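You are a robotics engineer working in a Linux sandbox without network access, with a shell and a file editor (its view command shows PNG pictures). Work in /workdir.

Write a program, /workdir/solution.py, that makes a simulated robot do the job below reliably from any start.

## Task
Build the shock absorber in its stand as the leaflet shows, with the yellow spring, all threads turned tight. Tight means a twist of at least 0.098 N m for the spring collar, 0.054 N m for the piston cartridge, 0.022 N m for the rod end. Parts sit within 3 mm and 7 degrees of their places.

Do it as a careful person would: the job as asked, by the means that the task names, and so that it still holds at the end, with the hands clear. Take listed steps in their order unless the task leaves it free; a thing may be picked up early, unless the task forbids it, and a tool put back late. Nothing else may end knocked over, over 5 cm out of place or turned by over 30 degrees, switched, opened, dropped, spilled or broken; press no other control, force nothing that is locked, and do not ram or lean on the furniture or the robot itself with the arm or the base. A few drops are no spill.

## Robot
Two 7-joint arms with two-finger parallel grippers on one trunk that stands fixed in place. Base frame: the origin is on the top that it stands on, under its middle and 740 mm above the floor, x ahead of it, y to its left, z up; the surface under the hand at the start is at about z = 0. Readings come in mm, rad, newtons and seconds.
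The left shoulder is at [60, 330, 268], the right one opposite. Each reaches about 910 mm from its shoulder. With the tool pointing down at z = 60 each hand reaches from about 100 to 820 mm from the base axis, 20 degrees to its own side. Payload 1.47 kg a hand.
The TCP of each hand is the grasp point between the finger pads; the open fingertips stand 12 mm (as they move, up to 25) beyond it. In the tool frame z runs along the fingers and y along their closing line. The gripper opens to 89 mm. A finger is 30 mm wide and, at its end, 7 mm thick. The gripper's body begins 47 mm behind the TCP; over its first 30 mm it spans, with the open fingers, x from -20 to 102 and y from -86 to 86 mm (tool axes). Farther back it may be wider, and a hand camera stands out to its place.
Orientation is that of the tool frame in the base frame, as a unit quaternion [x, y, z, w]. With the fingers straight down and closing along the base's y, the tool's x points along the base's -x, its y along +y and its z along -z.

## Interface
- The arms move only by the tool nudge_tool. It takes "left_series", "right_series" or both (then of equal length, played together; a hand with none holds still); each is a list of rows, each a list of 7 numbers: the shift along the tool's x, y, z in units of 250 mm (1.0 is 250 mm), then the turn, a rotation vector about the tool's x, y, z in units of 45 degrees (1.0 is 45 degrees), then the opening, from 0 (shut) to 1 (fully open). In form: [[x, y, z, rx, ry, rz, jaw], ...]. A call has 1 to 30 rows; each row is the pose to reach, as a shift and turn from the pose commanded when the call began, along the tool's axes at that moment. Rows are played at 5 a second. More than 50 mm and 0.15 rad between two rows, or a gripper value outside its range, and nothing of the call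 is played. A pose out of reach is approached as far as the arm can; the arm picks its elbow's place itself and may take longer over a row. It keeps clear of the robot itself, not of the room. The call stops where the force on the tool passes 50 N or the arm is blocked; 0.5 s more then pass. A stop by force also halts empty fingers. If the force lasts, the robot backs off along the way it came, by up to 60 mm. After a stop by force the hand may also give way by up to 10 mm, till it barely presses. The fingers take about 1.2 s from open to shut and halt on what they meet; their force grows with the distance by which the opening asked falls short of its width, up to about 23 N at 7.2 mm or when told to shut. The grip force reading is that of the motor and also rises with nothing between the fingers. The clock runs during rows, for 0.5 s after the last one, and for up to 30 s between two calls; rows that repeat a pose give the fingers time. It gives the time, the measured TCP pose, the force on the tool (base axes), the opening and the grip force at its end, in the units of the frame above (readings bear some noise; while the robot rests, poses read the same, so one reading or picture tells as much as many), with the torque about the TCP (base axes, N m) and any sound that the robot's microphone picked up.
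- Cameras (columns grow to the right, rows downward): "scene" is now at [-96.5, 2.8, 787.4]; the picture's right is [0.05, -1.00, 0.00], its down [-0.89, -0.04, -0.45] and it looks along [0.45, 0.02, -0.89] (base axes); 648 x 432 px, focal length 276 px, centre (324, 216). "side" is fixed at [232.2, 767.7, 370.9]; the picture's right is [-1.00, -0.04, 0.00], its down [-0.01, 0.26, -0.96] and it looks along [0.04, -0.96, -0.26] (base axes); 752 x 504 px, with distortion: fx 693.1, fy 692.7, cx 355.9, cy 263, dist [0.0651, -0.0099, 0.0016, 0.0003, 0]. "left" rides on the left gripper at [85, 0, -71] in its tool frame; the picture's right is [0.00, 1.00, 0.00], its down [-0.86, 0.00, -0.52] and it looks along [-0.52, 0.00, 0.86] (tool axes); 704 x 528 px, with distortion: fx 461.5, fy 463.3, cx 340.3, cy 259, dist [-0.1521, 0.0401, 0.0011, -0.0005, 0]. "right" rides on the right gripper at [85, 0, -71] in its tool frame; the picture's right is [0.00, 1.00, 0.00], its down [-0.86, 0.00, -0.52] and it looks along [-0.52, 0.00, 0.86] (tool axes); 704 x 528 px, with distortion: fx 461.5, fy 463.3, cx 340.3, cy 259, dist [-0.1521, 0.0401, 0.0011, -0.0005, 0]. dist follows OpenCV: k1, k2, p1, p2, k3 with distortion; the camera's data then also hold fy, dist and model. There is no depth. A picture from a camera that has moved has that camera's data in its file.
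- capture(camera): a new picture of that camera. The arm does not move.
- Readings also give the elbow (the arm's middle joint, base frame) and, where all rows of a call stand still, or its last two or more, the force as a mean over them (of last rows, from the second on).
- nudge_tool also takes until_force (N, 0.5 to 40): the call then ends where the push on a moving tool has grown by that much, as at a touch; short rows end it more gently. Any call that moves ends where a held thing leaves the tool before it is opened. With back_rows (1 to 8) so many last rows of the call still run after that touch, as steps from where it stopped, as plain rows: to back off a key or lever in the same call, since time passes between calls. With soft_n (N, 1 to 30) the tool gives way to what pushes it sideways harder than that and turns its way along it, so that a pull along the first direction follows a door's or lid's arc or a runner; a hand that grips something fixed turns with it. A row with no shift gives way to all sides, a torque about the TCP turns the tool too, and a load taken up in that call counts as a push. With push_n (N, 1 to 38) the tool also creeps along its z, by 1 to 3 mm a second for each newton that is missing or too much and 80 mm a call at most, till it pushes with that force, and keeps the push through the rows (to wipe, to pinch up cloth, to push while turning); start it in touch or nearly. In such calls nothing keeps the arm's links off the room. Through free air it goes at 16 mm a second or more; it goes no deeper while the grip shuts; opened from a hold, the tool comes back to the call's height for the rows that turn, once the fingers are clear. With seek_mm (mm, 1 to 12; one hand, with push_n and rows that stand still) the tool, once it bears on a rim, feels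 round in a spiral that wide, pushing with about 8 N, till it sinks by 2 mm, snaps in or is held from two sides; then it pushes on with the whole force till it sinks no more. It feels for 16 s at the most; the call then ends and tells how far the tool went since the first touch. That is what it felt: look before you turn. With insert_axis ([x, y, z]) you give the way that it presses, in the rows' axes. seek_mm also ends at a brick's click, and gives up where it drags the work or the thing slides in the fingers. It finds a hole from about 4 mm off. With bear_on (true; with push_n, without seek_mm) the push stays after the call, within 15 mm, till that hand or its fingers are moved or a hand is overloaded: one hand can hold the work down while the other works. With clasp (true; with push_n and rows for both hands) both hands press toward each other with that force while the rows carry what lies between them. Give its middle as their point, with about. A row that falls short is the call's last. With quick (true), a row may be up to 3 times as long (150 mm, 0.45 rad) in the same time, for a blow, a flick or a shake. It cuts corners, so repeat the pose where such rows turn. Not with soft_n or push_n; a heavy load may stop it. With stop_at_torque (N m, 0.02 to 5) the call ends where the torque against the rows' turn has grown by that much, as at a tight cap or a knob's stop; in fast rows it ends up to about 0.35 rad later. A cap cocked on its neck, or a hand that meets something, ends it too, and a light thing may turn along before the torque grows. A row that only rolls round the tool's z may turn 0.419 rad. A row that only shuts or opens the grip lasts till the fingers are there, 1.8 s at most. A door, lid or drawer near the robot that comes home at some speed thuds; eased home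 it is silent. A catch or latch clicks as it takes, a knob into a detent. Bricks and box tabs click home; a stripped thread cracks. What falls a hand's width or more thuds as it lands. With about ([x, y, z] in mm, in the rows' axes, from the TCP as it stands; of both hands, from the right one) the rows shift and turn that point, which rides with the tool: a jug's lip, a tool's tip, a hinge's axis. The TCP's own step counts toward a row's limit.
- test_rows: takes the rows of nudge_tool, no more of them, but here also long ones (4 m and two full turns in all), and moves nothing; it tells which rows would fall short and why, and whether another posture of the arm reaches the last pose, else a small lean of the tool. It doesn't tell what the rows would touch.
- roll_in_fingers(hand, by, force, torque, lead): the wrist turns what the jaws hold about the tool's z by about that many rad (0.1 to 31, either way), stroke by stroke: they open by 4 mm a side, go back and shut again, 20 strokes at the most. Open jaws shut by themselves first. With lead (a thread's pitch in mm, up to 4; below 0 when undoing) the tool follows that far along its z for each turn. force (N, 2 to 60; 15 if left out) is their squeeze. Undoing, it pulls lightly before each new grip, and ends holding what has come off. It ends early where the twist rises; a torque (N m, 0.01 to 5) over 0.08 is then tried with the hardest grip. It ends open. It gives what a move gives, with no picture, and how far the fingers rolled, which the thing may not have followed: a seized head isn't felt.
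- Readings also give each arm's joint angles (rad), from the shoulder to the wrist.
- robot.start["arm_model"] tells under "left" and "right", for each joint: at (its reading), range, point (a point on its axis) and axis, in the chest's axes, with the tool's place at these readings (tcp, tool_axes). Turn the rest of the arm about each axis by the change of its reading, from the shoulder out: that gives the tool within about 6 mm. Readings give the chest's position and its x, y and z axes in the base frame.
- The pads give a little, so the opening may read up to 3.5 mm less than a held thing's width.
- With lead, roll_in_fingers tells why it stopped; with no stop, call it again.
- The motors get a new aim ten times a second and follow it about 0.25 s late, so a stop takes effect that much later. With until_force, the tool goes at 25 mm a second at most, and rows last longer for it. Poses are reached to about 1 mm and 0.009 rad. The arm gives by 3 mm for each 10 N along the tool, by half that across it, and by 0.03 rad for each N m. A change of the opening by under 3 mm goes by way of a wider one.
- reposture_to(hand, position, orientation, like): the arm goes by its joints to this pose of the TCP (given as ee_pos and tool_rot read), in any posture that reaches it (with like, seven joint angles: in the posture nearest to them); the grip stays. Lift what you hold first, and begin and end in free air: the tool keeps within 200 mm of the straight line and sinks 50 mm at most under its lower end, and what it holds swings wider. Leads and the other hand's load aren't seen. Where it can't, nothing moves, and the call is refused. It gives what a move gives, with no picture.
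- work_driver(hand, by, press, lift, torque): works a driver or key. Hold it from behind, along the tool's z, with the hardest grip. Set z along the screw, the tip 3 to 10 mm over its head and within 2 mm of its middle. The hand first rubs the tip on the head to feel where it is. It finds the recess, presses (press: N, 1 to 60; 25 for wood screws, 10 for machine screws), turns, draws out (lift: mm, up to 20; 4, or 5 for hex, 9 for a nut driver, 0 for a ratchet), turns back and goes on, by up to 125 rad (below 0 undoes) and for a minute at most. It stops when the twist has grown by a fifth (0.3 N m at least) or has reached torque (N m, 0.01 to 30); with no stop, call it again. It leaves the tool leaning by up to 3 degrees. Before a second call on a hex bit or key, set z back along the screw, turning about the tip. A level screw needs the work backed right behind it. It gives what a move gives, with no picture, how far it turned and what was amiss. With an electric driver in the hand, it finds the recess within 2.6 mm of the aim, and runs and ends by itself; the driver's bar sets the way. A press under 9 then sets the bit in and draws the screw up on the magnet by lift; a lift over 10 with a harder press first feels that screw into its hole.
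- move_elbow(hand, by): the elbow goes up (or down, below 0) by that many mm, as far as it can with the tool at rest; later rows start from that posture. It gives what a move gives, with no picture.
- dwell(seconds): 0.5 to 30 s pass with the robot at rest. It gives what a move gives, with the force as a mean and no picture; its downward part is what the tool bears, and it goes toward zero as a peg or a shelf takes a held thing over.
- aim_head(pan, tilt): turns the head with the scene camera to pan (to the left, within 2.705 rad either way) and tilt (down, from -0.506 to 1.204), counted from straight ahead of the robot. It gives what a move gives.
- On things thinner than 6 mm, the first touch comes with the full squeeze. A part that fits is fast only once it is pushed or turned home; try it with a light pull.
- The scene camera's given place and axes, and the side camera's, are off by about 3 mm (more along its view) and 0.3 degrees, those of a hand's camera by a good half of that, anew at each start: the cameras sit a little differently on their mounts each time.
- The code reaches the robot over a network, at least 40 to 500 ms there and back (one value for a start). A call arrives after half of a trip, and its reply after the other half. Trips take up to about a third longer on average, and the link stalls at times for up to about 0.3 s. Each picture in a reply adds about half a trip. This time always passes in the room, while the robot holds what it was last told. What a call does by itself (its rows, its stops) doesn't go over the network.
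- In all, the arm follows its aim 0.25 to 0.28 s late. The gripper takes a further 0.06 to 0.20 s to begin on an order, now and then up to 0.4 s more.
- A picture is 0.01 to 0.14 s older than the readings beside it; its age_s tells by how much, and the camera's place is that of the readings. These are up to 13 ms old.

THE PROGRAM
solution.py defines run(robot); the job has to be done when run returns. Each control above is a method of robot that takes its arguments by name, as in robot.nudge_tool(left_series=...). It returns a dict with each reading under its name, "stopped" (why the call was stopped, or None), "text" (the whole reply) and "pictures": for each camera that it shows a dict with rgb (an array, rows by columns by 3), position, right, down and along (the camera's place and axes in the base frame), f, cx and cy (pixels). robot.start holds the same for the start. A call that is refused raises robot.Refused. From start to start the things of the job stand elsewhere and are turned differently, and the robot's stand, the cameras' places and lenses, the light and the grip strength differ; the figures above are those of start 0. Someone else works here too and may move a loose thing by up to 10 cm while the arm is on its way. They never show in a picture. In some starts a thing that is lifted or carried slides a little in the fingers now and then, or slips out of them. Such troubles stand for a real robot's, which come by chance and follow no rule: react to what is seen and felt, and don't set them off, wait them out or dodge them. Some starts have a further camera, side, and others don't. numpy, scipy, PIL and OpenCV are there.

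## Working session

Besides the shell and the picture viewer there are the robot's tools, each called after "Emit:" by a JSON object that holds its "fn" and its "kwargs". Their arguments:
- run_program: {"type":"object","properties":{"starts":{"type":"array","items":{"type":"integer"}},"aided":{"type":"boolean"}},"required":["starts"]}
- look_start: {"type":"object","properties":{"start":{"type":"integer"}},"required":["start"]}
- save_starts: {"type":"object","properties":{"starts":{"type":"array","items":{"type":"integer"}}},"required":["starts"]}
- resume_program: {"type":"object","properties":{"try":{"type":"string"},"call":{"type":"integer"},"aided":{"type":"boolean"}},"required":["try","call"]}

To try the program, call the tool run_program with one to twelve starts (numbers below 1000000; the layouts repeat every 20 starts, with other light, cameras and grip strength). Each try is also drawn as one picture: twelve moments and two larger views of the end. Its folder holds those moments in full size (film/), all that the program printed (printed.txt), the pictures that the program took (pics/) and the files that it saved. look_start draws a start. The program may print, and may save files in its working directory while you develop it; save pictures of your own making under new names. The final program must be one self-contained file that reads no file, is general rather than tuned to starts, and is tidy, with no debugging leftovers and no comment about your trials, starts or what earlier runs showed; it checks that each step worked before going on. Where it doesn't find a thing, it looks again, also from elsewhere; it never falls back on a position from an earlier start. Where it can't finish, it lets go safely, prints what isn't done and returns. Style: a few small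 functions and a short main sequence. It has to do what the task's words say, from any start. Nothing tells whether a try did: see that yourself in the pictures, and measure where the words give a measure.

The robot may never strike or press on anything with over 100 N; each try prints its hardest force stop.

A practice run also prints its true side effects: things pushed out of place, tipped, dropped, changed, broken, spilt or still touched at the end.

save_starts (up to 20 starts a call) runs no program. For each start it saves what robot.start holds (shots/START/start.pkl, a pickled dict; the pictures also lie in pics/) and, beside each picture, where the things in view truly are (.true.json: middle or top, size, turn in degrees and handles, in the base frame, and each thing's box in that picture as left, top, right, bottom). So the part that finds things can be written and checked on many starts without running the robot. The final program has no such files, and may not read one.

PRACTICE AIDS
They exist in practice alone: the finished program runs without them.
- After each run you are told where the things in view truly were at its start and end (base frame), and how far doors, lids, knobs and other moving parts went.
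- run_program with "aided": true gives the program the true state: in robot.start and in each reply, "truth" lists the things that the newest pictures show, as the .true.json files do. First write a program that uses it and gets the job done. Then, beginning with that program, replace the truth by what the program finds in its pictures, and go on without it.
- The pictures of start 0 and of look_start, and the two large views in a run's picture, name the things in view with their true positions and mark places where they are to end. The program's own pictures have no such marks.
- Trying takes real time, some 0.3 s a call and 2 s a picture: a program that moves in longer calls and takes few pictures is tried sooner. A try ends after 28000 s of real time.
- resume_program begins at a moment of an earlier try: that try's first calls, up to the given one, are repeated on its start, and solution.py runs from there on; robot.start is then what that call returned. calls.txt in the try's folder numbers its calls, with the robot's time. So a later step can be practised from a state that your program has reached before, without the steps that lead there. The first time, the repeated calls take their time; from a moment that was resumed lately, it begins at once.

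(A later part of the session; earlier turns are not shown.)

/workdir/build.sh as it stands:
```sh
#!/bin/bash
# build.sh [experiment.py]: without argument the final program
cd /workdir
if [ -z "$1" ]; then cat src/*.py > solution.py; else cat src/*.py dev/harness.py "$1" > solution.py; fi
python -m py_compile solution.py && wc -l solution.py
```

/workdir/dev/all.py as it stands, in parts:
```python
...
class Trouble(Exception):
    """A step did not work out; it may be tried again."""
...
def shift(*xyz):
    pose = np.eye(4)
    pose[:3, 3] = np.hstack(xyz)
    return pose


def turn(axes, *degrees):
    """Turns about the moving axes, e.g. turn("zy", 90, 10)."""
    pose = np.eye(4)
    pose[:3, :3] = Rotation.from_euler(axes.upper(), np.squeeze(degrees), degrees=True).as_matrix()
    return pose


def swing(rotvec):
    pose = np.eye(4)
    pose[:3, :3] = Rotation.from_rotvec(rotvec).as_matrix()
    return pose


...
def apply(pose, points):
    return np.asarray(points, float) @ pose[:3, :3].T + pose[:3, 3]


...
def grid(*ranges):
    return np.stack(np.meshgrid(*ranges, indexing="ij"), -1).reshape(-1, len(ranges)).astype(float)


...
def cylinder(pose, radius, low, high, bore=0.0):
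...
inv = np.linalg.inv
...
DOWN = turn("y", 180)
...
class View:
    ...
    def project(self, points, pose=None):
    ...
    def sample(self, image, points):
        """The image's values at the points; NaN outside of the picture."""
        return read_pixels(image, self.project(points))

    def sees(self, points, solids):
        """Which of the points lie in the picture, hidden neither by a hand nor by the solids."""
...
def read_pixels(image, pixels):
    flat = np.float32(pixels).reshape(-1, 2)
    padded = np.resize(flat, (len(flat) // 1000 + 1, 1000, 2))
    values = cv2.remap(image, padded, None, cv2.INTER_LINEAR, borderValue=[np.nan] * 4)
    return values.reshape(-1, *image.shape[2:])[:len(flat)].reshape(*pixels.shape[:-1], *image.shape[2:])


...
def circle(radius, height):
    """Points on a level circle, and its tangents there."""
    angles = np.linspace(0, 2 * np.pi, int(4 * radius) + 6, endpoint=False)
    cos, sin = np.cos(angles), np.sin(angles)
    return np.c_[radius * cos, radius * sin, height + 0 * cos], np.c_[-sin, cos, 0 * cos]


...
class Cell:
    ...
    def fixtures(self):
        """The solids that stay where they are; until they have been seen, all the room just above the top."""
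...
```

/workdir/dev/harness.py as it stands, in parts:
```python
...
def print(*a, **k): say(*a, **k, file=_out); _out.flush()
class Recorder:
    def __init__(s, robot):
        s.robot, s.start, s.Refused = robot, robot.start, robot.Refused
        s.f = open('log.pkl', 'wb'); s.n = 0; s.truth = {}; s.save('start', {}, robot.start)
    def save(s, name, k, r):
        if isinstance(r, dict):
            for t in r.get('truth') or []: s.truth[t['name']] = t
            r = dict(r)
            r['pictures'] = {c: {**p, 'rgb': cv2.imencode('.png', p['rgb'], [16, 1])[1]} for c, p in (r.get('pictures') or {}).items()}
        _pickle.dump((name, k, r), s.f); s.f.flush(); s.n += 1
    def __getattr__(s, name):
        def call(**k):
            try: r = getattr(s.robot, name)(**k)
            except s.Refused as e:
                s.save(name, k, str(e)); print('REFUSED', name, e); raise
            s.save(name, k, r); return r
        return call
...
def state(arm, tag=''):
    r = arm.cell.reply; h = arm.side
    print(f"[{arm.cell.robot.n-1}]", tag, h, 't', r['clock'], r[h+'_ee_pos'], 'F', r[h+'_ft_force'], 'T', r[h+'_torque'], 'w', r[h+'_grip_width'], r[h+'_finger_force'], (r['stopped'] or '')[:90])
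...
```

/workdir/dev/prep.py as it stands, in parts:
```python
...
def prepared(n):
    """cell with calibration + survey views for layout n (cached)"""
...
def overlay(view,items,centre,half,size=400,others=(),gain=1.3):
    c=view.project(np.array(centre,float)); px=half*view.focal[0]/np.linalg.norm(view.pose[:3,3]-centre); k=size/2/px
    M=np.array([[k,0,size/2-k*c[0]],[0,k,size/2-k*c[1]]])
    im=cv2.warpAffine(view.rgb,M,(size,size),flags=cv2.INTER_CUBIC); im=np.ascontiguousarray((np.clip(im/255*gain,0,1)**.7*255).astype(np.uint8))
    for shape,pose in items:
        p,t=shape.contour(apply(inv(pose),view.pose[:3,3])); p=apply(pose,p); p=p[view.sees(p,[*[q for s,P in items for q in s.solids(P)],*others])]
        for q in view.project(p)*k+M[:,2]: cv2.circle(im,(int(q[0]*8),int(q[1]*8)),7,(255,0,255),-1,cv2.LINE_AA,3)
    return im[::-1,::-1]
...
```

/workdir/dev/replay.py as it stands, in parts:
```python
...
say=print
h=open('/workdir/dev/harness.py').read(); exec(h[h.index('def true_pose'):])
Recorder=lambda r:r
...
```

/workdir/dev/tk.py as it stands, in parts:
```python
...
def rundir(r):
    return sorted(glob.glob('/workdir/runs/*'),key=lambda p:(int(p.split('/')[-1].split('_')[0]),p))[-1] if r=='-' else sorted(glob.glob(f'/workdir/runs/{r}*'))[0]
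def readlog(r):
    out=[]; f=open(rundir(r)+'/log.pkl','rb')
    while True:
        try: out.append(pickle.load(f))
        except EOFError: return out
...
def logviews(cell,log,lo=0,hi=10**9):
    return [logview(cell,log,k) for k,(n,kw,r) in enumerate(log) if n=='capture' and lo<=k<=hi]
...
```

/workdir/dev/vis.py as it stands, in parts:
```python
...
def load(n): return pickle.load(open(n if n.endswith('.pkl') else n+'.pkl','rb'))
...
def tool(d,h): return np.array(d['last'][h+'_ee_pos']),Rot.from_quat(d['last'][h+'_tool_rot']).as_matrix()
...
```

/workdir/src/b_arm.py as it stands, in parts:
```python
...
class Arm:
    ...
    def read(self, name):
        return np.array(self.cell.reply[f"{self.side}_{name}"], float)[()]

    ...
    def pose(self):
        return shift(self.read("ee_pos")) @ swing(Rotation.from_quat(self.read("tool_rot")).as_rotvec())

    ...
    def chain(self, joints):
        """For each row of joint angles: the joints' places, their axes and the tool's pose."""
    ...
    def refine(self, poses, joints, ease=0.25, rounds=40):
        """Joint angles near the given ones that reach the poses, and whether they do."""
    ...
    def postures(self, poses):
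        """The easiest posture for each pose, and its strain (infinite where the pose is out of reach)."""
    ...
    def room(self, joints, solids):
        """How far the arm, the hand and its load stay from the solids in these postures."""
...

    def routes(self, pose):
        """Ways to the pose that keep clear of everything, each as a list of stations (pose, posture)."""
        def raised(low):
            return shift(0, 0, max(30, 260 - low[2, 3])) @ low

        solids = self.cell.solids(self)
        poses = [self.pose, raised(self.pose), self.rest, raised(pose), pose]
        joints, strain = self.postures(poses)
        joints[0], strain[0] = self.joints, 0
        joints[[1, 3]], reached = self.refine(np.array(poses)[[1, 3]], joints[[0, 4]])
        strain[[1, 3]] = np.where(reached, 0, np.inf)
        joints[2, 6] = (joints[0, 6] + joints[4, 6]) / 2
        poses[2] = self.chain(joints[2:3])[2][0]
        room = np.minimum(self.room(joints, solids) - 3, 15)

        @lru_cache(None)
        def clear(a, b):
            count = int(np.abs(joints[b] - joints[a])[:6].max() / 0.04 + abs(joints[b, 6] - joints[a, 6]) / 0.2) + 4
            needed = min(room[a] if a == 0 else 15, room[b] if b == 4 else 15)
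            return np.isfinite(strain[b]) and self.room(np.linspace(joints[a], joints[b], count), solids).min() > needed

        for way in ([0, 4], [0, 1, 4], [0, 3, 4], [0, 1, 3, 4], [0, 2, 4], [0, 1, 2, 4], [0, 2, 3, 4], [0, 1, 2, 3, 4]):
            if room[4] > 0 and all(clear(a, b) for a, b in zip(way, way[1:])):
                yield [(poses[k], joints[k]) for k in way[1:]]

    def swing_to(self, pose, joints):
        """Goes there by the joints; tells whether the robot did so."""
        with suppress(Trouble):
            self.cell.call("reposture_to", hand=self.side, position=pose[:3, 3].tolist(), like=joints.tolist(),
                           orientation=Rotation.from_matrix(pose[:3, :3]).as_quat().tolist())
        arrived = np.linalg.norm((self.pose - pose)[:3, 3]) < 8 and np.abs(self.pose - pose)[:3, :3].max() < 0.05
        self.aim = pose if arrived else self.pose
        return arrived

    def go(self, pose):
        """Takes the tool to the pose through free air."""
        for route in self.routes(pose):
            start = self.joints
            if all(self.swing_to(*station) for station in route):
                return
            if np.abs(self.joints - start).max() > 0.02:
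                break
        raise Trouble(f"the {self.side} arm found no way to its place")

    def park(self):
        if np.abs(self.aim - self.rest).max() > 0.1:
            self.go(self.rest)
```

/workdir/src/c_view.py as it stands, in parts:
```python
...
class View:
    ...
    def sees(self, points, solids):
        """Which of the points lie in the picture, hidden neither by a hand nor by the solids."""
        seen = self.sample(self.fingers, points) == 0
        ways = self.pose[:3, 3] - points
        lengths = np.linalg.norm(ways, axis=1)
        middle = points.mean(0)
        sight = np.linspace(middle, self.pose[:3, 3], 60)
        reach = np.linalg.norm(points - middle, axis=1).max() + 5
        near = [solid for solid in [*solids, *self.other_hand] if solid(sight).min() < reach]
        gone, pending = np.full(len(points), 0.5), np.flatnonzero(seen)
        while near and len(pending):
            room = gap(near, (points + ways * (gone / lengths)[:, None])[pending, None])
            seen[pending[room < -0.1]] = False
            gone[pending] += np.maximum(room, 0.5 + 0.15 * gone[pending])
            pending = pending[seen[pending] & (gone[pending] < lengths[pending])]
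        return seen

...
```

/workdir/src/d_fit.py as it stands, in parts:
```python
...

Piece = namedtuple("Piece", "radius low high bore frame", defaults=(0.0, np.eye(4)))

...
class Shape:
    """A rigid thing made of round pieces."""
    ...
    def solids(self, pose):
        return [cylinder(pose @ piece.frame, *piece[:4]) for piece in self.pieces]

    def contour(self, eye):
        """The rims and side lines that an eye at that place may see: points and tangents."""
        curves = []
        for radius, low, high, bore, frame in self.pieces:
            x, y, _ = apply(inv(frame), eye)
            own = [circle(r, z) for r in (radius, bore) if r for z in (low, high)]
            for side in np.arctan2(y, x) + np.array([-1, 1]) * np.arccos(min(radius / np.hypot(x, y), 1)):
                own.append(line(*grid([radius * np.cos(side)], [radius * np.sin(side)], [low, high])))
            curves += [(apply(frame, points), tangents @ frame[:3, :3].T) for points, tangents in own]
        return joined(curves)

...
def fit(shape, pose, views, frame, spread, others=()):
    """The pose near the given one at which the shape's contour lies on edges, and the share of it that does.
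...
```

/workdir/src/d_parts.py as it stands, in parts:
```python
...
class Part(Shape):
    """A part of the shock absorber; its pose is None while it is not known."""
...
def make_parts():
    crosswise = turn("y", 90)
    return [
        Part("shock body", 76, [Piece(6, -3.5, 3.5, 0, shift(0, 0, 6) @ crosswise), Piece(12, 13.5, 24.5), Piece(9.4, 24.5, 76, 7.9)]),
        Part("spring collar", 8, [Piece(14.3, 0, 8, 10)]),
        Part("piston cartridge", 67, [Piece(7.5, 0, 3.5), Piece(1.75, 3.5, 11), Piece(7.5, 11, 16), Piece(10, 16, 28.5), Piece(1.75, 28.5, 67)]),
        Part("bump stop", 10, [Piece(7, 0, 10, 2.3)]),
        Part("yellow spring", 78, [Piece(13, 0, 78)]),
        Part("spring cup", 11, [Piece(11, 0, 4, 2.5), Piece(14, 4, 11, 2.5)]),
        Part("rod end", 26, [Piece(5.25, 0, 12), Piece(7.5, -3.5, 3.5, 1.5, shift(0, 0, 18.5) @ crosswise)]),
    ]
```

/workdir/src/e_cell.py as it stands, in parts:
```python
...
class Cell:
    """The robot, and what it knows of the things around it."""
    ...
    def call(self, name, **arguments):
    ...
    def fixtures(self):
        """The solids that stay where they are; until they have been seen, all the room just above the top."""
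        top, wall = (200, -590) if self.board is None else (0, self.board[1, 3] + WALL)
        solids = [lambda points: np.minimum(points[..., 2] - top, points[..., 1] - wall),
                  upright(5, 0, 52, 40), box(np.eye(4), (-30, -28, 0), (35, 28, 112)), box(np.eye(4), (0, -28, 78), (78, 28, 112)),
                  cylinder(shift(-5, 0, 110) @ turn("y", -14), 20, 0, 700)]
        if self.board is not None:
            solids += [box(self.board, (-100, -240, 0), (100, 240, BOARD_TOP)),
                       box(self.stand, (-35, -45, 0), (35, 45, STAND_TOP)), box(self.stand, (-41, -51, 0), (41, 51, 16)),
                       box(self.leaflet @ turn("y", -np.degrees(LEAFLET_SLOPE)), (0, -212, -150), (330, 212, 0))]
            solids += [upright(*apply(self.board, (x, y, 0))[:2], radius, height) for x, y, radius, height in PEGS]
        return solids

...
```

```bash
cd /workdir && python - <<'E'
s=open('/workdir/src/b_arm.py').read()
a=s.index('    def routes('); b=s.index('    def swing_to(')
s=s[:a]+'''    def route(self, pose, way):
        """The stations (pose, posture) of that way to the pose, or None if it does not keep clear of everything.

        The way counts its stations: 0 here, 1 above here, 2 the place of rest, 3 above the pose, 4 the pose.
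        """
        def raised(low):
            return shift(0, 0, max(30, 260 - low[2, 3])) @ low

        solids = self.cell.solids(self)
        poses = [self.pose, raised(self.pose), self.rest, raised(pose), pose]
        joints, strain = self.postures(poses)
        joints[0], strain[0] = self.joints, 0
        joints[[1, 3]], reached = self.refine(np.array(poses)[[1, 3]], joints[[0, 4]])
        strain[[1, 3]] = np.where(reached, 0, np.inf)
        joints[2, 6] = (joints[0, 6] + joints[4, 6]) / 2
        poses[2] = self.chain(joints[2:3])[2][0]
        needed = np.minimum(self.room(joints, solids) - 3, 15)
        needed[1:4] = 15
        if needed[4] < 0 or not np.isfinite(strain[list(way)]).all():
            return None
        for a, b in zip(way, way[1:]):
            count = int(np.abs(joints[b] - joints[a])[:6].max() / 0.04 + abs(joints[b, 6] - joints[a, 6]) / 0.2) + 4
            if self.room(np.linspace(joints[a], joints[b], count), solids).min() < min(needed[a], needed[b]):
                return None
        return [(poses[k], joints[k]) for k in way[1:]]

'''+s[b:]
a=s.index('    def go('); b=s.index('    def park(')
s=s[:a]+'''    def go(self, pose):
        """Takes the tool to the pose through free air."""
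        for way in [(0, 4), (0, 1, 4), (0, 3, 4), (0, 1, 3, 4), (0, 2, 4), (0, 1, 2, 4), (0, 2, 3, 4), (0, 1, 2, 3, 4)]:
            route = self.route(pose, way)
            if route and all(self.swing_to(*station) for station in route):
                return
        raise Trouble(f"the {self.side} arm found no way to its place")

'''+s[b:]
open('/workdir/src/b_arm.py','w').write(s)
s=open('/workdir/src/e_cell.py').read()
s=s.replace('cylinder(shift(-5, 0, 110) @ turn("y", -14), 20, 0, 700)]','cylinder(pole, 20, 0, 100), cylinder(pole, 45, 100, 700)]').replace("        solids = [lambda points: np.minimum(points[..., 2] - top",'        pole = shift(-5, 0, 110) @ turn("y", -14)\n        solids = [lambda points: np.minimum(points[..., 2] - top')
open('/workdir/src/e_cell.py','w').write(s)
s=open('/workdir/dev/harness.py').read()
s=s.replace("        def call(**k):\n","        def call(**k):\n            s.states.write(_pickle.dumps((s.n - 1, snapshot(s.cell) if s.cell else None))); s.states.flush()\n")
s=s.replace("s.f = open('log.pkl', 'wb');","s.f = open('log.pkl', 'wb'); s.states = open('states.pkl', 'wb'); s.cell = None;")
s=s.replace("class Recorder:",'''_plain = (np.ndarray, float, int, bool, str, type(None), np.floating)
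def snapshot(cell):
    keep = lambda o: {k: v for k, v in vars(o).items() if isinstance(v, _plain)}
    return keep(cell), [keep(a) | {'load': a.load and a.load.name} for a in cell.arms], [{k: v for k, v in keep(p).items() if k in ('pose', 'fitted', 'placed', 'tight')} for p in cell.parts]
def restore(cell):
    import base64
    c, arms, parts = _pickle.loads(base64.b64decode(STATE)); vars(cell).update(c)
    for p, d in zip(cell.parts, parts): vars(p).update(d)
    for a, d in zip(cell.arms, arms):
        vars(a).update(d); a.load = next((p for p in cell.parts if p.name == d['load']), None)
_cell_init = Cell.__init__
def _init(self, robot):
    _cell_init(self, robot); robot.cell = self
Cell.__init__ = _init
class Recorder:''')
open('/workdir/dev/harness.py','w').write(s)
E
cat > dev/mkstate.py <<'E'
# mkstate.py run call : state after that call -> dev/state.py
import pickle,sys,glob,base64
f=open(sorted(glob.glob(f'/workdir/runs/{sys.argv[1]}*'))[0]+'/states.pkl','rb'); best=None
while True:
    try: n,s=pickle.load(f)
    except EOFError: break
    if n<=int(sys.argv[2]): best=s
open('/workdir/dev/state.py','w').write('STATE = %r\n'%base64.b64encode(pickle.dumps(best)))
E
touch dev/state.py; sed -i 's#cat src/\*.py dev/harness.py#cat src/*.py dev/state.py dev/harness.py#' build.sh
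sed -i 's/for part, arm, dz, yaw in zip(\(.*\)):$/for part, arm, dz, yaw in list(zip(\1))[4:]:/' dev/x_dims.py; ./build.sh dev/x_dims.py
```

```text
816 solution.py
```

Emit:
{"fn": "run_program", "kwargs": {"starts": [7], "aided": true}}

```text
start 7: the program ran to its end; ended at 342 s after 217 calls; force stops 0; side effects: none; picture: runs/014_start7/film.png
truly, at the start (base frame, mm): shock body middle [224.0, 126.0, 47.0], turned -90.0 degrees; bump stop middle [346.0, 129.0, 14.0], turned 30.0 degrees; yellow spring middle [106.0, -60.0, 39.0], turned -26.0 degrees; spring cup middle [144.0, 13.0, 6.0], turned -38.0 degrees; spring collar middle [362.0, 2.0, 13.0], turned -167.0 degrees; piston cartridge middle [309.0, -56.0, 43.0], turned 78.0 degrees; rod end middle [332.0, 180.0, 22.0], turned -56.0 degrees; shock leaflet middle [543.0, 24.0, 133.0], turned -79.0 degrees; green spring middle [309.0, -169.0, 48.0], turned -90.0 degrees; shock board middle [269.0, 16.0, 12.0], turned -90.0 degrees; shock stand middle [239.0, 16.0, 21.0], turned -90.0 degrees
truly, at the end (base frame, mm): shock body middle [224.0, 126.0, 47.0], turned -90.0 degrees; bump stop middle [346.0, 129.0, 14.0], turned 30.0 degrees; yellow spring middle [107.0, -60.0, 39.0], turned -26.0 degrees; spring cup middle [146.0, 13.0, 6.0], turned -41.0 degrees; spring collar middle [362.0, 2.0, 13.0], turned -167.0 degrees; piston cartridge middle [309.0, -56.0, 43.0], turned 78.0 degrees; rod end middle [332.0, 180.0, 22.0], turned -56.0 degrees; green spring middle [309.0, -169.0, 48.0], turned -90.0 degrees
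```

```bash
cd /workdir && python - <<'E'
s=open('/workdir/src/d_fit.py').read()
s=s.replace('Piece = namedtuple("Piece", "radius low high bore frame", defaults=(0.0, np.eye(4)))','# A cylinder about the z axis of its frame; the bevel takes that much off the radius at its rims.\nPiece = namedtuple("Piece", "radius low high bore bevel frame", defaults=(0.0, 0.0, np.eye(4)))')
s=s.replace("return [cylinder(pose @ piece.frame, *piece[:4]) for piece in self.pieces]","return [cylinder(pose @ frame, radius - bevel, low, high, bore) for radius, low, high, bore, bevel, frame in self.pieces]")
s=s.replace("for radius, low, high, bore, frame in self.pieces:\n            x","for radius, low, high, bore, bevel, frame in self.pieces:\n            x").replace("for r in (radius, bore) if r","for r in (radius - bevel, bore) if r")
open('/workdir/src/d_fit.py','w').write(s)
s=open('/workdir/src/d_parts.py').read()
s=s.replace("0, shift(0, 0, 6) @ crosswise","0, 0, shift(0, 0, 6) @ crosswise").replace("1.5, shift(0, 0, 18.5)","1.5, 0, shift(0, 0, 18.5)")
open('/workdir/src/d_parts.py','w').write(s)
E
cd dev && cat > dims.py <<'E'
from prep import *
import re
cell,vs,th=prepared(7); SX=turn('y',90)
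def groups(name):
    for run in ('014','013'):
        marks=[(m[0],m[1],int(m[2])) for m in re.findall(r'(.*) (table|hand) (\d+)',open(rundir(run)+'/out.txt').read())]
        ks=[k for k,m in enumerate(marks) if m[0]==name]
        if len(ks)==2: break
    log=readlog(run); a,b=marks[ks[0]][2],marks[ks[1]][2]; c=marks[ks[1]+1][2] if ks[1]+1<len(marks) else 10**6
    return logviews(cell,log,a,b-1),logviews(cell,log,b,c-1)
# params, builder ; first params free
D={'shock body':([6,3.5,6,12,13.8,24.3,.4,9.3,75.6,7.8,.2],lambda p:[Piece(p[0],-p[1],p[1],0,0,shift(0,0,p[2])@SX),Piece(p[3],p[4],p[5],0,p[6]),Piece(p[7],p[5],p[8],p[9],p[10])],0),
'spring collar':([14.2,.3,7.7,9.9,.3],lambda p:[Piece(*p)],26),
'piston cartridge':([7.5,.2,3.5,.2,1.75,7.4,11.5,.3,10,16.2,28.3,.3,66.8],lambda p:[Piece(p[0],p[1],p[2],0,p[3]),Piece(p[4],p[2],p[6]),Piece(p[5],p[6],p[9],0,p[7]),Piece(p[8],p[9],p[10],0,p[11]),Piece(p[4],p[10],p[12])],39),
'bump stop':([7,.2,9.8,2.3,.2],lambda p:[Piece(*p)],28),
'spring cup':([11,.2,.3,14,4.2,10.8,2.4,.3],lambda p:[Piece(p[0],p[1],p[4],p[6],p[2]),Piece(p[3],p[4],p[5],p[6],p[7])],29),
'rod end':([5.2,.2,12,2,.2,7.4,3.5,3.2,.2,18.5],lambda p:[Piece(p[0],p[1],p[2],p[3],p[4]),Piece(p[5],-p[6],p[6],p[7],p[8],shift(0,0,p[9])@SX)],40)}
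def nearest(view,pix,ahead,R=7):
    across=ahead[:,::-1]*[-1,1]; t=np.arange(-4*R,4*R+1)/8
    spots=pix[:,None]+t[:,None]*across[:,None]+np.array([-1.2,0,1.2])[:,None,None,None]*ahead[:,None]
    dx,dy=[np.nan_to_num(read_pixels(s,spots)).mean(0) for s in view.slopes]
    st=np.sqrt(((dx*across[:,0,None,None]+dy*across[:,1,None,None])**2).mean(-1)); st=gaussian_filter1d(st,3,axis=1)
    pk=(st>np.roll(st,1,1))&(st>=np.roll(st,-1,1)); pk[:,[0,-1]]=False
    sc=pk*st**2/(st**2+.04**2)*np.exp(-t**2/2/2.5**2); k=sc.argmax(1)
    return across,t[k],sc.max(1)
ims=[]
for name in sys.argv[1:]:
    p,build,dz=D[name]; p0=p=np.array(p,float); tv,hv=groups(name); part=[q for q in cell.parts if q.name==name][0]; t=th[name]
    P1=shift(t['centre'])@turn('zx',t['yaw']+90,t['tilt'])@shift(0,0,-part.length/2); P1[2,3]=t['foot_top_z'][t['tilt']>0]
    Tg=shift(P1[:3,3]+[0,0,dz])@turn('z',{'shock body':90,'rod end':34}.get(name,0))@DOWN; P2=hv[0].tool@inv(Tg)@P1; spin=3*(name in('shock body','rod end'))
    P1,_=fit(Shape(build(p)),P1,tv,P1,[1,1,0,0,0,spin]); P2,_=fit(Shape(build(p)),P2,hv,P2,[1,1,1,1,1,spin]); Ps=[P1,P2]
    cnt={}
    c0,l0=circle,line
    for it in range(6):
        # freeze point counts
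        seq=[]
        def rec_c(r,z): o=c0(r,z); seq.append(len(o[0])); return o
        def rec_l(a,b): o=l0(a,b); seq.append(len(o[0])); return o
        import tk; tk.circle,tk.line=rec_c,rec_l; Shape(build(p)).contour(np.array([100.,0,0]))
        def cont(q,eye):
            itn=iter(seq)
            def fc(r,z): a=np.linspace(0,2*np.pi,next(itn),endpoint=False); return np.c_[r*np.cos(a),r*np.sin(a),z+0*a],np.c_[-np.sin(a),np.cos(a),0*a]
            def fl(a,b): n=next(itn); w=b-a; return a+np.outer((np.arange(n)+.5)/n,w),np.tile(w/np.linalg.norm(w),(n,1))
            tk.circle,tk.line=fc,fl; o=Shape(build(q)).contour(eye); tk.circle,tk.line=c0,l0; return o
        obs=[]
        for g,views in enumerate((tv,hv)):
            for v in views:
                eye=apply(inv(Ps[g]),v.pose[:3,3]); X,T=cont(p,eye); X=apply(Ps[g],X); px=v.project(X); ah=v.project(X+T@Ps[g][:3,:3].T)-px; L=np.linalg.norm(ah,axis=1)
                keep=v.sees(X,Shape(build(p)).solids(Ps[g])+cell.fixtures()[-6:-5])&(L>.15*L.max()); ac,off,w=nearest(v,px[keep],ah[keep]/L[keep,None])
                obs.append((g,v,eye,keep,px[keep]+ac*off[:,None],ac,w))
        nv=len(obs)
        def poses(x): return [Ps[0]@shift(x[0],x[1],0)@swing([0,0,x[2]*spin/60]),Ps[1]@shift(x[3:6])@swing([x[6]/30,x[7]/30,x[8]*spin/60])]
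        def res(x):
            Q=poses(x); q=x[9+2*nv:]
            return np.hstack([((v.project(apply(Q[g],cont(q,eye)[0][keep]))+x[9+2*i:11+2*i]-aim)*ac).sum(1)*w for i,(g,v,eye,keep,aim,ac,w) in enumerate(obs)]+[.5*(q-p0),.1*x[:9],1.0*x[9:9+2*nv]])
        s=least_squares(res,np.r_[np.zeros(9+2*nv),p],loss='cauchy',f_scale=.4,max_nfev=6); p=s.x[9+2*nv:]; Ps=poses(s.x)
    print(name,p.round(2),'hand',(inv(hv[0].tool)@Ps[1])[:3,3],'width',cell.reply[hv[0].arm.side+'_grip_width'],'view offs',s.x[9:9+2*nv].std().round(2))
    for g,v in ((0,tv[0]),(1,hv[0]),(1,hv[1]),(1,hv[-2])): ims.append(overlay(v,[(Shape(build(p)),Ps[g])],apply(Ps[g],[0,0,part.length/2]),max(part.length*.55,part.pieces[-1].radius*1.25,9),size=320))
save('m.png',ims,8 if len(ims)>8 else 4)
E
python dims.py 'shock body' 'spring collar' 'piston cartridge' 'bump stop' 'spring cup' 'rod end'
```

```text
shock body [ 5.97  3.32  6.7  11.66 15.62 25.72 -0.18  9.12 76.17  7.91  0.03] hand [ 0.2  -0.12  0.  ] width 23.5 view offs 0.35
spring collar [14.36  0.11  7.78  9.91  0.3 ] hand [-0.61 -0.27 26.24] width 27.8 view offs 0.4
piston cartridge [ 7.47  0.79  3.49  0.05  1.89  7.41 11.93 -0.02  9.95 15.88 27.91  0.18 65.76] hand [-0.07 -0.09 38.97] width 20.0 view offs 0.25
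bump stop [ 6.86  0.42  9.64  2.24 -0.07] hand [ 0.06 -0.22 27.18] width 13.9 view offs 0.28
spring cup [10.74  1.05  0.01 13.91  4.68 10.63  2.28  0.02] hand [-0.13 -0.34 32.06] width 27.6 view offs 0.4
rod end [ 5.32  0.34 12.1   2.57  0.08  7.24  3.45  2.91 -0.04 18.1 ] hand [ 0.32  0.44 39.35] width 14.8 view offs 0.31
```

View /workdir/dev/m.png

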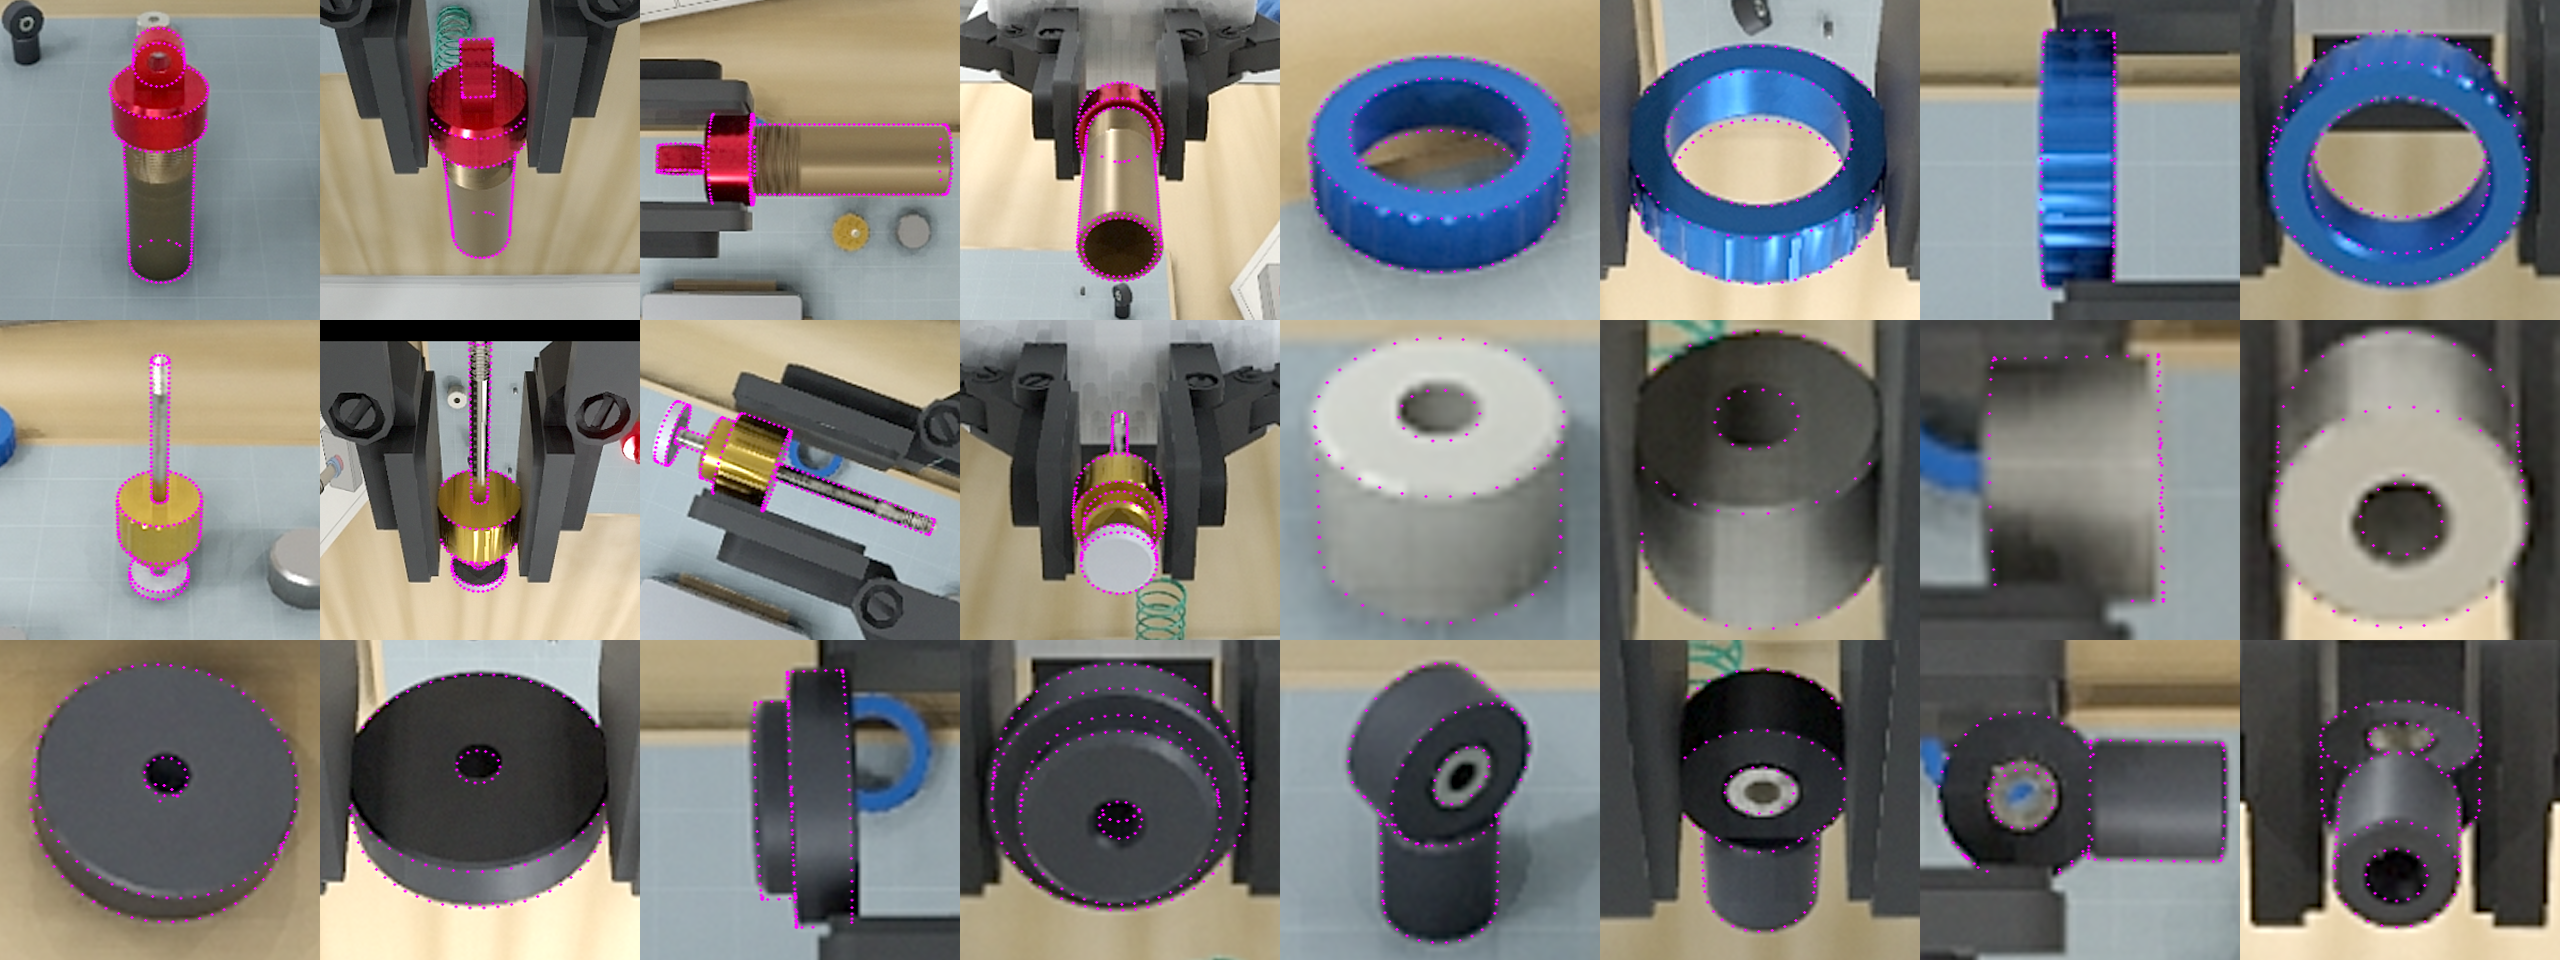

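```bash
cd /workdir && python - <<'E'
s=open('/workdir/src/d_fit.py').read()
s=s.replace('# A cylinder about the z axis of its frame; the bevel takes that much off the radius at its rims.\nPiece = namedtuple("Piece", "radius low high bore bevel frame", defaults=(0.0, 0.0, np.eye(4)))','Piece = namedtuple("Piece", "radius low high bore frame", defaults=(0.0, np.eye(4)))')
s=s.replace("return [cylinder(pose @ frame, radius - bevel, low, high, bore) for radius, low, high, bore, bevel, frame in self.pieces]","return [cylinder(pose @ piece.frame, *piece[:4]) for piece in self.pieces]")
s=s.replace("for radius, low, high, bore, bevel, frame in self.pieces:\n            x","for radius, low, high, bore, frame in self.pieces:\n            x").replace("for r in (radius - bevel, bore) if r","for r in (radius, bore) if r")
open('/workdir/src/d_fit.py','w').write(s)
s=open('/workdir/src/c_view.py').read()
s=s.replace("0.5 + 0.15 * gone[pending]","0.5 + 0.04 * gone[pending]")
open('/workdir/src/c_view.py','w').write(s)
s=open('/workdir/src/d_parts.py').read()
s=s[:s.index('    return [\n')]+'''    return [
        Part("shock body", 76, [Piece(6, -3.35, 3.35, 0, shift(0, 0, 6.6) @ crosswise), Piece(11.7, 15.5, 25.6), Piece(9.1, 25.6, 76, 7.9)]),
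        Part("spring collar", 8, [Piece(14.2, 0.15, 7.85, 9.9)]),
        Part("piston cartridge", 67, [Piece(7.45, 0.6, 3.5), Piece(1.9, 3.5, 12), Piece(7.4, 12, 15.9), Piece(9.9, 15.9, 27.9), Piece(1.9, 27.9, 66)]),
        Part("bump stop", 10, [Piece(6.9, 0.4, 9.6, 2.25)]),
        Part("yellow spring", 78, [Piece(13, 0, 78)]),
        Part("spring cup", 11, [Piece(10.75, 0.8, 4.7, 2.3), Piece(13.9, 4.7, 10.6, 2.3)]),
        Part("rod end", 26, [Piece(5.3, 0.3, 12.1, 2.5), Piece(7.25, -3.45, 3.45, 2.9, shift(0, 0, 18.1) @ crosswise)]),
    ]
'''
open('/workdir/src/d_parts.py','w').write(s)
E
cd dev && cat > t10.py <<'E'
exec(open('dims.py').read().split('# params')[0])
tv,hv=groups('yellow spring'); sh=cell.parts[4]; P1=shift(106,-60,0); P2=hv[0].tool@shift(0,0,90)@DOWN
ims=[overlay(v,[],apply(P1,[0,0,39]),46,480) for v in tv]+[overlay(v,[],apply(P2,[0,0,39]),46,480) for v in hv[:4]]
save('m.png',ims,4)
E
python t10.py
```

```text
(no output)
```

View /workdir/dev/m.png

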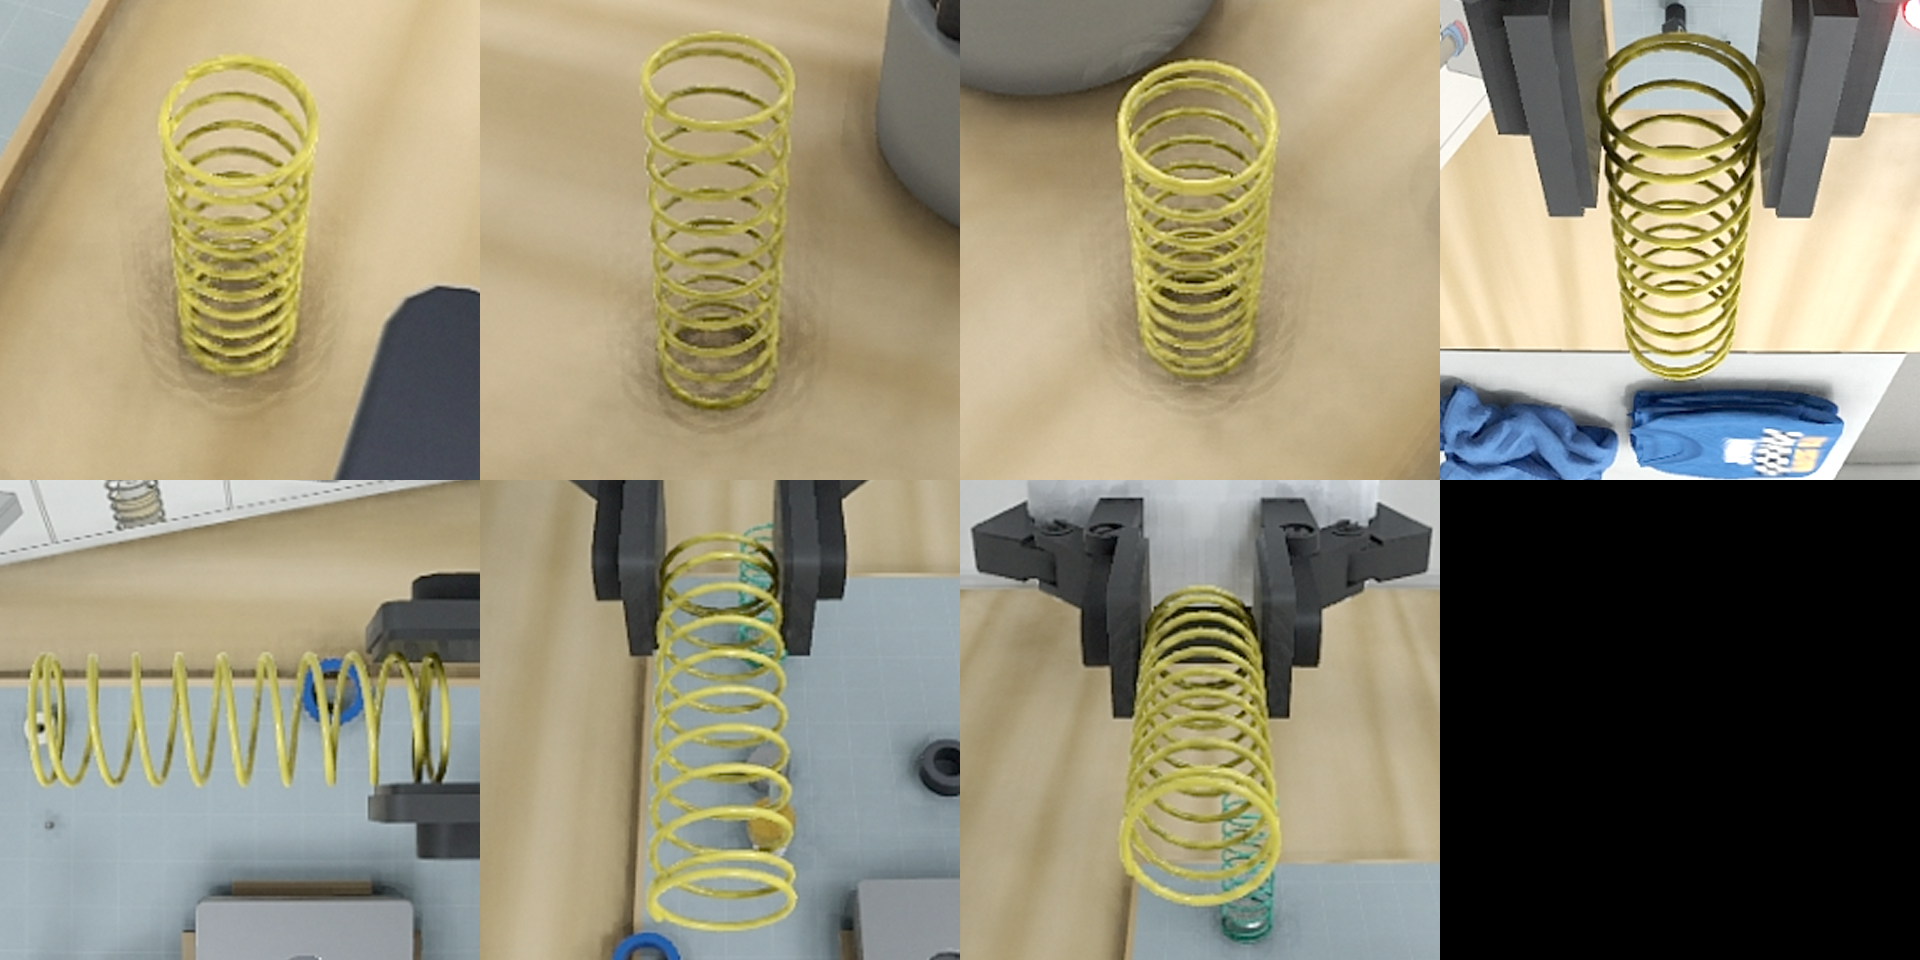

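```bash
cd /workdir/dev && cat > t11.py <<'E'
from prep import *
for n in [int(a) for a in sys.argv[1:]]:
    cell,vs,th=prepared(n); out=[]
    mat=apply(cell.board,grid([-10,20,70,85],np.linspace(-220,220,23),[9])); wood=apply(cell.board,grid([-125,-140,115],np.linspace(-280,280,23),[0]))
    for arm in cell.arms:
        V=[v for v in vs if v.arm is arm]
        if not V: continue
        ms=np.array([np.nanmedian(v.sample(v.rgb,mat[v.sees(mat,cell.fixtures())]),0) for v in V]); m=np.median(ms,0)
        w=np.nanmedian(np.vstack([v.sample(v.rgb,wood[v.sees(wood,cell.fixtures())]) for v in V]),0)
        f=lambda c:np.array([np.log((c[0]+4)/(c[1]+4))-np.log(m[0]/m[1]),np.log((c[1]+4)/(c[2]+4))-np.log(m[1]/m[2]),np.log(c[1]/m[1])])
        s=f'{n} {arm.side[0]} mat {m.round()} sd {np.log(ms[:,1]).std():.2f} {np.log(ms[:,0]/ms[:,2]).std():.2f} wood {f(w)}'
        for name,r,dz in (('shock body',9,-15.5),('spring collar',12,0),('piston cartridge',6,-39),('bump stop',4.6,0),('yellow spring',12.3,-1),('spring cup',8,0)):
            t=th[name]
            if t['tilt'] not in (0,180): s+=' [ - ]'; continue
            P=np.array([*t['centre'][:2],t['foot_top_z'][1]+dz])+circle(r,0)[0]
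            c=np.vstack([v.sample(v.rgb,P[v.sees(P,[])]) for v in V]); c=c[np.isfinite(c[:,0])]
            s+=' '+str(f(np.median(c,0))) if len(c) else ' [ - ]'
        print(s.replace('  ',' ').replace('  ',' ').replace('0.','.'))
E
(python t11.py 0 1 2 3 4 5 6 7 8 9 > /tmp/a.txt 2>/dev/null &  python t11.py 10 11 13 14 15 16 17 18 19 > /tmp/b.txt 2>/dev/null; wait); cat /tmp/a.txt /tmp/b.txt | awk 'NR%3!=0'
```

```text
0 l mat [11. 123. 129.] sd .05 .01 wood [.21 .26 .06] [ 2.38 -.54 -2.85] [-.97 -.56 -.42] [ .31 .95 -.22] [.1 .1 .16] [.17 .7 .28] [ - ]
0 r mat [107. 122. 129.] sd .08 .00 wood [.21 .28 .04] [ 2.3 -.58 -2.6 ] [-1. -.58 -.28] [ .31 1.1 -.23] [.09 .1 .17] [.18 .61 .26] [ - ]
1 r mat [115. 115. 112.] sd .05 .01 wood [.19 .31 .09] [ 2.36 -.54 -2.61] [-.88 -.59 -.25] [ .32 1.12 -.32] [.08 .08 .39] [ - ] [ - ]
2 l mat [ 95. 10. 101.] sd .10 .01 wood [.22 .31 .06] [ 2.42 -.47 -2.88] [-.81 -.59 -.37] [ .31 .99 -. ] [.11 .1 .24] [.17 .8 .18] [ .05 -.06 -1.07]
3 l mat [ 94. 109. 109.] sd .10 .00 wood [.22 .31 . ] [ 2.48 -.46 -3.01] [ - ] [ .33 1.11 -.14] [ - ] [.17 .88 .09] [ .04 -.04 -1.03]
3 r mat [ 92. 102. 10.] sd .04 .01 wood [ .23 .36 -.04] [ 2.43 -.5 -2.77] [ - ] [ .31 1.08 -.13] [ - ] [.19 .81 .01] [ .06 -.03 -1.1 ]
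4 r mat [ 96. 106. 107.] sd .05 .00 wood [.22 .28 .09] [ 2.48 -.56 -2.93] [-.97 -.65 -.44] [ .35 1.12 -.3 ] [.11 .08 .27] [.18 .62 .31] [ .05 -.06 -.8 ]
5 l mat [86. 96. 91.] sd .08 .02 wood [.22 .33 .06] [ 2.51 -.48 -3.16] [-.96 -.68 -.66] [ .34 1.12 -.16] [.12 .09 .29] [.18 .78 .28] [ .07 -.01 -1.15]
6 l mat [101. 116. 121.] sd .08 .01 wood [.22 .3 .04] [ 2.41 -.55 -2.83] [-.94 -.6 -.51] [ .36 1.09 -.33] [.12 .1 .28] [.18 .77 .13] [ .05 -.06 -.91]
6 r mat [103. 116. 121.] sd .11 .00 wood [.22 .3 .08] [ 2.3 -.56 -2.48] [-.92 -.58 -.27] [ .31 1. -.11] [.11 .09 .33] [.18 .75 .12] [ .06 -.05 -.92]
7 r mat [117. 128. 13.] sd .06 .01 wood [ .23 .34 -.05] [ 2.27 -.5 -2.39] [-.93 -.6 -.51] [ .34 1.12 -.34] [.11 .09 .26] [.17 .74 .06] [ .05 -.03 -.88]
8 l mat [104. 114. 118.] sd .05 .00 wood [.21 .27 .06] [ 2.33 -.55 -2.68] [ - ] [ .33 1.16 -.33] [.11 .09 .24] [ - ] [ .06 -.06 -1.27]
9 l mat [105. 113. 116.] sd .06 .01 wood [.21 .27 .07] [ 2.48 -.53 -2.95] [ - ] [ .31 1.05 -.22] [.1 .09 .36] [.16 .68 .27] [ - ]
9 r mat [10. 11. 113.] sd .04 .00 wood [.22 .29 .07] [ 2.41 -.53 -2.77] [ - ] [ .31 .86 -.1 ] [.11 .11 .34] [.18 .45 .23] [ - ]
10 r mat [ 91. 101. 102.] sd .05 .01 wood [.23 .32 .01] [ 2.48 -.56 -2.64] [-.67 -.52 .24] [ .36 1.11 -.45] [.11 .09 .24] [ - ] [ - ]
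11 l mat [115. 117. 117.] sd .03 .01 wood [.2 .27 .08] [ 2.41 -.53 -2.83] [-.92 -.57 -.15] [ .33 1.14 -.29] [.09 .09 .3 ] [ - ] [ .04 -.04 -1.1 ]
13 l mat [82. 9. 92.] sd .06 .01 wood [.23 .31 .07] [ 2.56 -.58 -3.08] [-.9 -.68 -.62] [ .34 1.1 -.29] [.11 .09 .23] [.16 .58 .26] [ .07 -.06 -1.04]
13 r mat [ 97. 103. 107.] sd .05 .01 wood [ .23 .33 -.02] [ 2.45 -.58 -2.76] [-.93 -.66 -.6 ] [ .33 1.07 -.24] [.1 .1 .26] [.18 .57 .1 ] [ .04 -.04 -1.08]
14 r mat [ 95. 10. 10.] sd .06 .00 wood [.21 .32 .05] [ 2.31 -.53 -2.4 ] [-.9 -.62 -.5 ] [ .3 .97 -.06] [.09 .09 .29] [.17 .74 .1 ] [ .08 -.03 -.82]
15 l mat [13. 133. 127.] sd .08 .02 wood [.2 .26 .06] [ 2.35 -.53 -2.77] [-.91 -.56 -.3 ] [ .29 1.1 -.27] [.09 .08 .19] [.14 .72 .11] [ - ]
16 l mat [ 94. 98. 10.] sd .04 .01 wood [.22 .31 .06] [ 2.49 -.48 -3.06] [ - ] [ .35 1.13 -.3 ] [.11 .09 .26] [.17 .76 .27] [ .05 -.05 -1.13]
16 r mat [ 94. 101. 102.] sd .06 .00 wood [ .23 .34 -.03] [ 2.46 -.52 -2.91] [ - ] [ .33 1.1 -.27] [.11 .09 .19] [.18 .69 .13] [ .05 -.06 -1.1 ]
17 r mat [109. 119. 12.] sd .09 .00 wood [ .23 .35 -.07] [ 2.34 -.53 -2.68] [-.98 -.65 -.68] [ .29 .91 -.11] [.11 .1 .1 ] [.19 .56 .09] [ - ]
18 l mat [101. 109. 109.] sd .04 .01 wood [.22 .28 .12] [ 2.47 -.52 -2.89] [-.94 -.56 -.32] [ .32 1.08 -.2 ] [.11 .09 .32] [.17 .69 .21] [ .05 -.04 -1.13]
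19 l mat [108. 121. 124.] sd .06 .02 wood [.2 .28 .04] [ 2.5 -.57 -2.92] [-.92 -.59 -.37] [ .31 1.05 -.3 ] [.1 .09 .29] [.17 .78 .22] [ .04 -.04 -.95]
19 r mat [114. 12. 118.] sd .08 .00 wood [.22 .3 .02] [ 2.38 -.56 -2.58] [-1.01 -.6 -.48] [ .31 1.14 -.27] [.11 .09 .36] [.17 .67 .15] [ .05 -.04 -.98]
```

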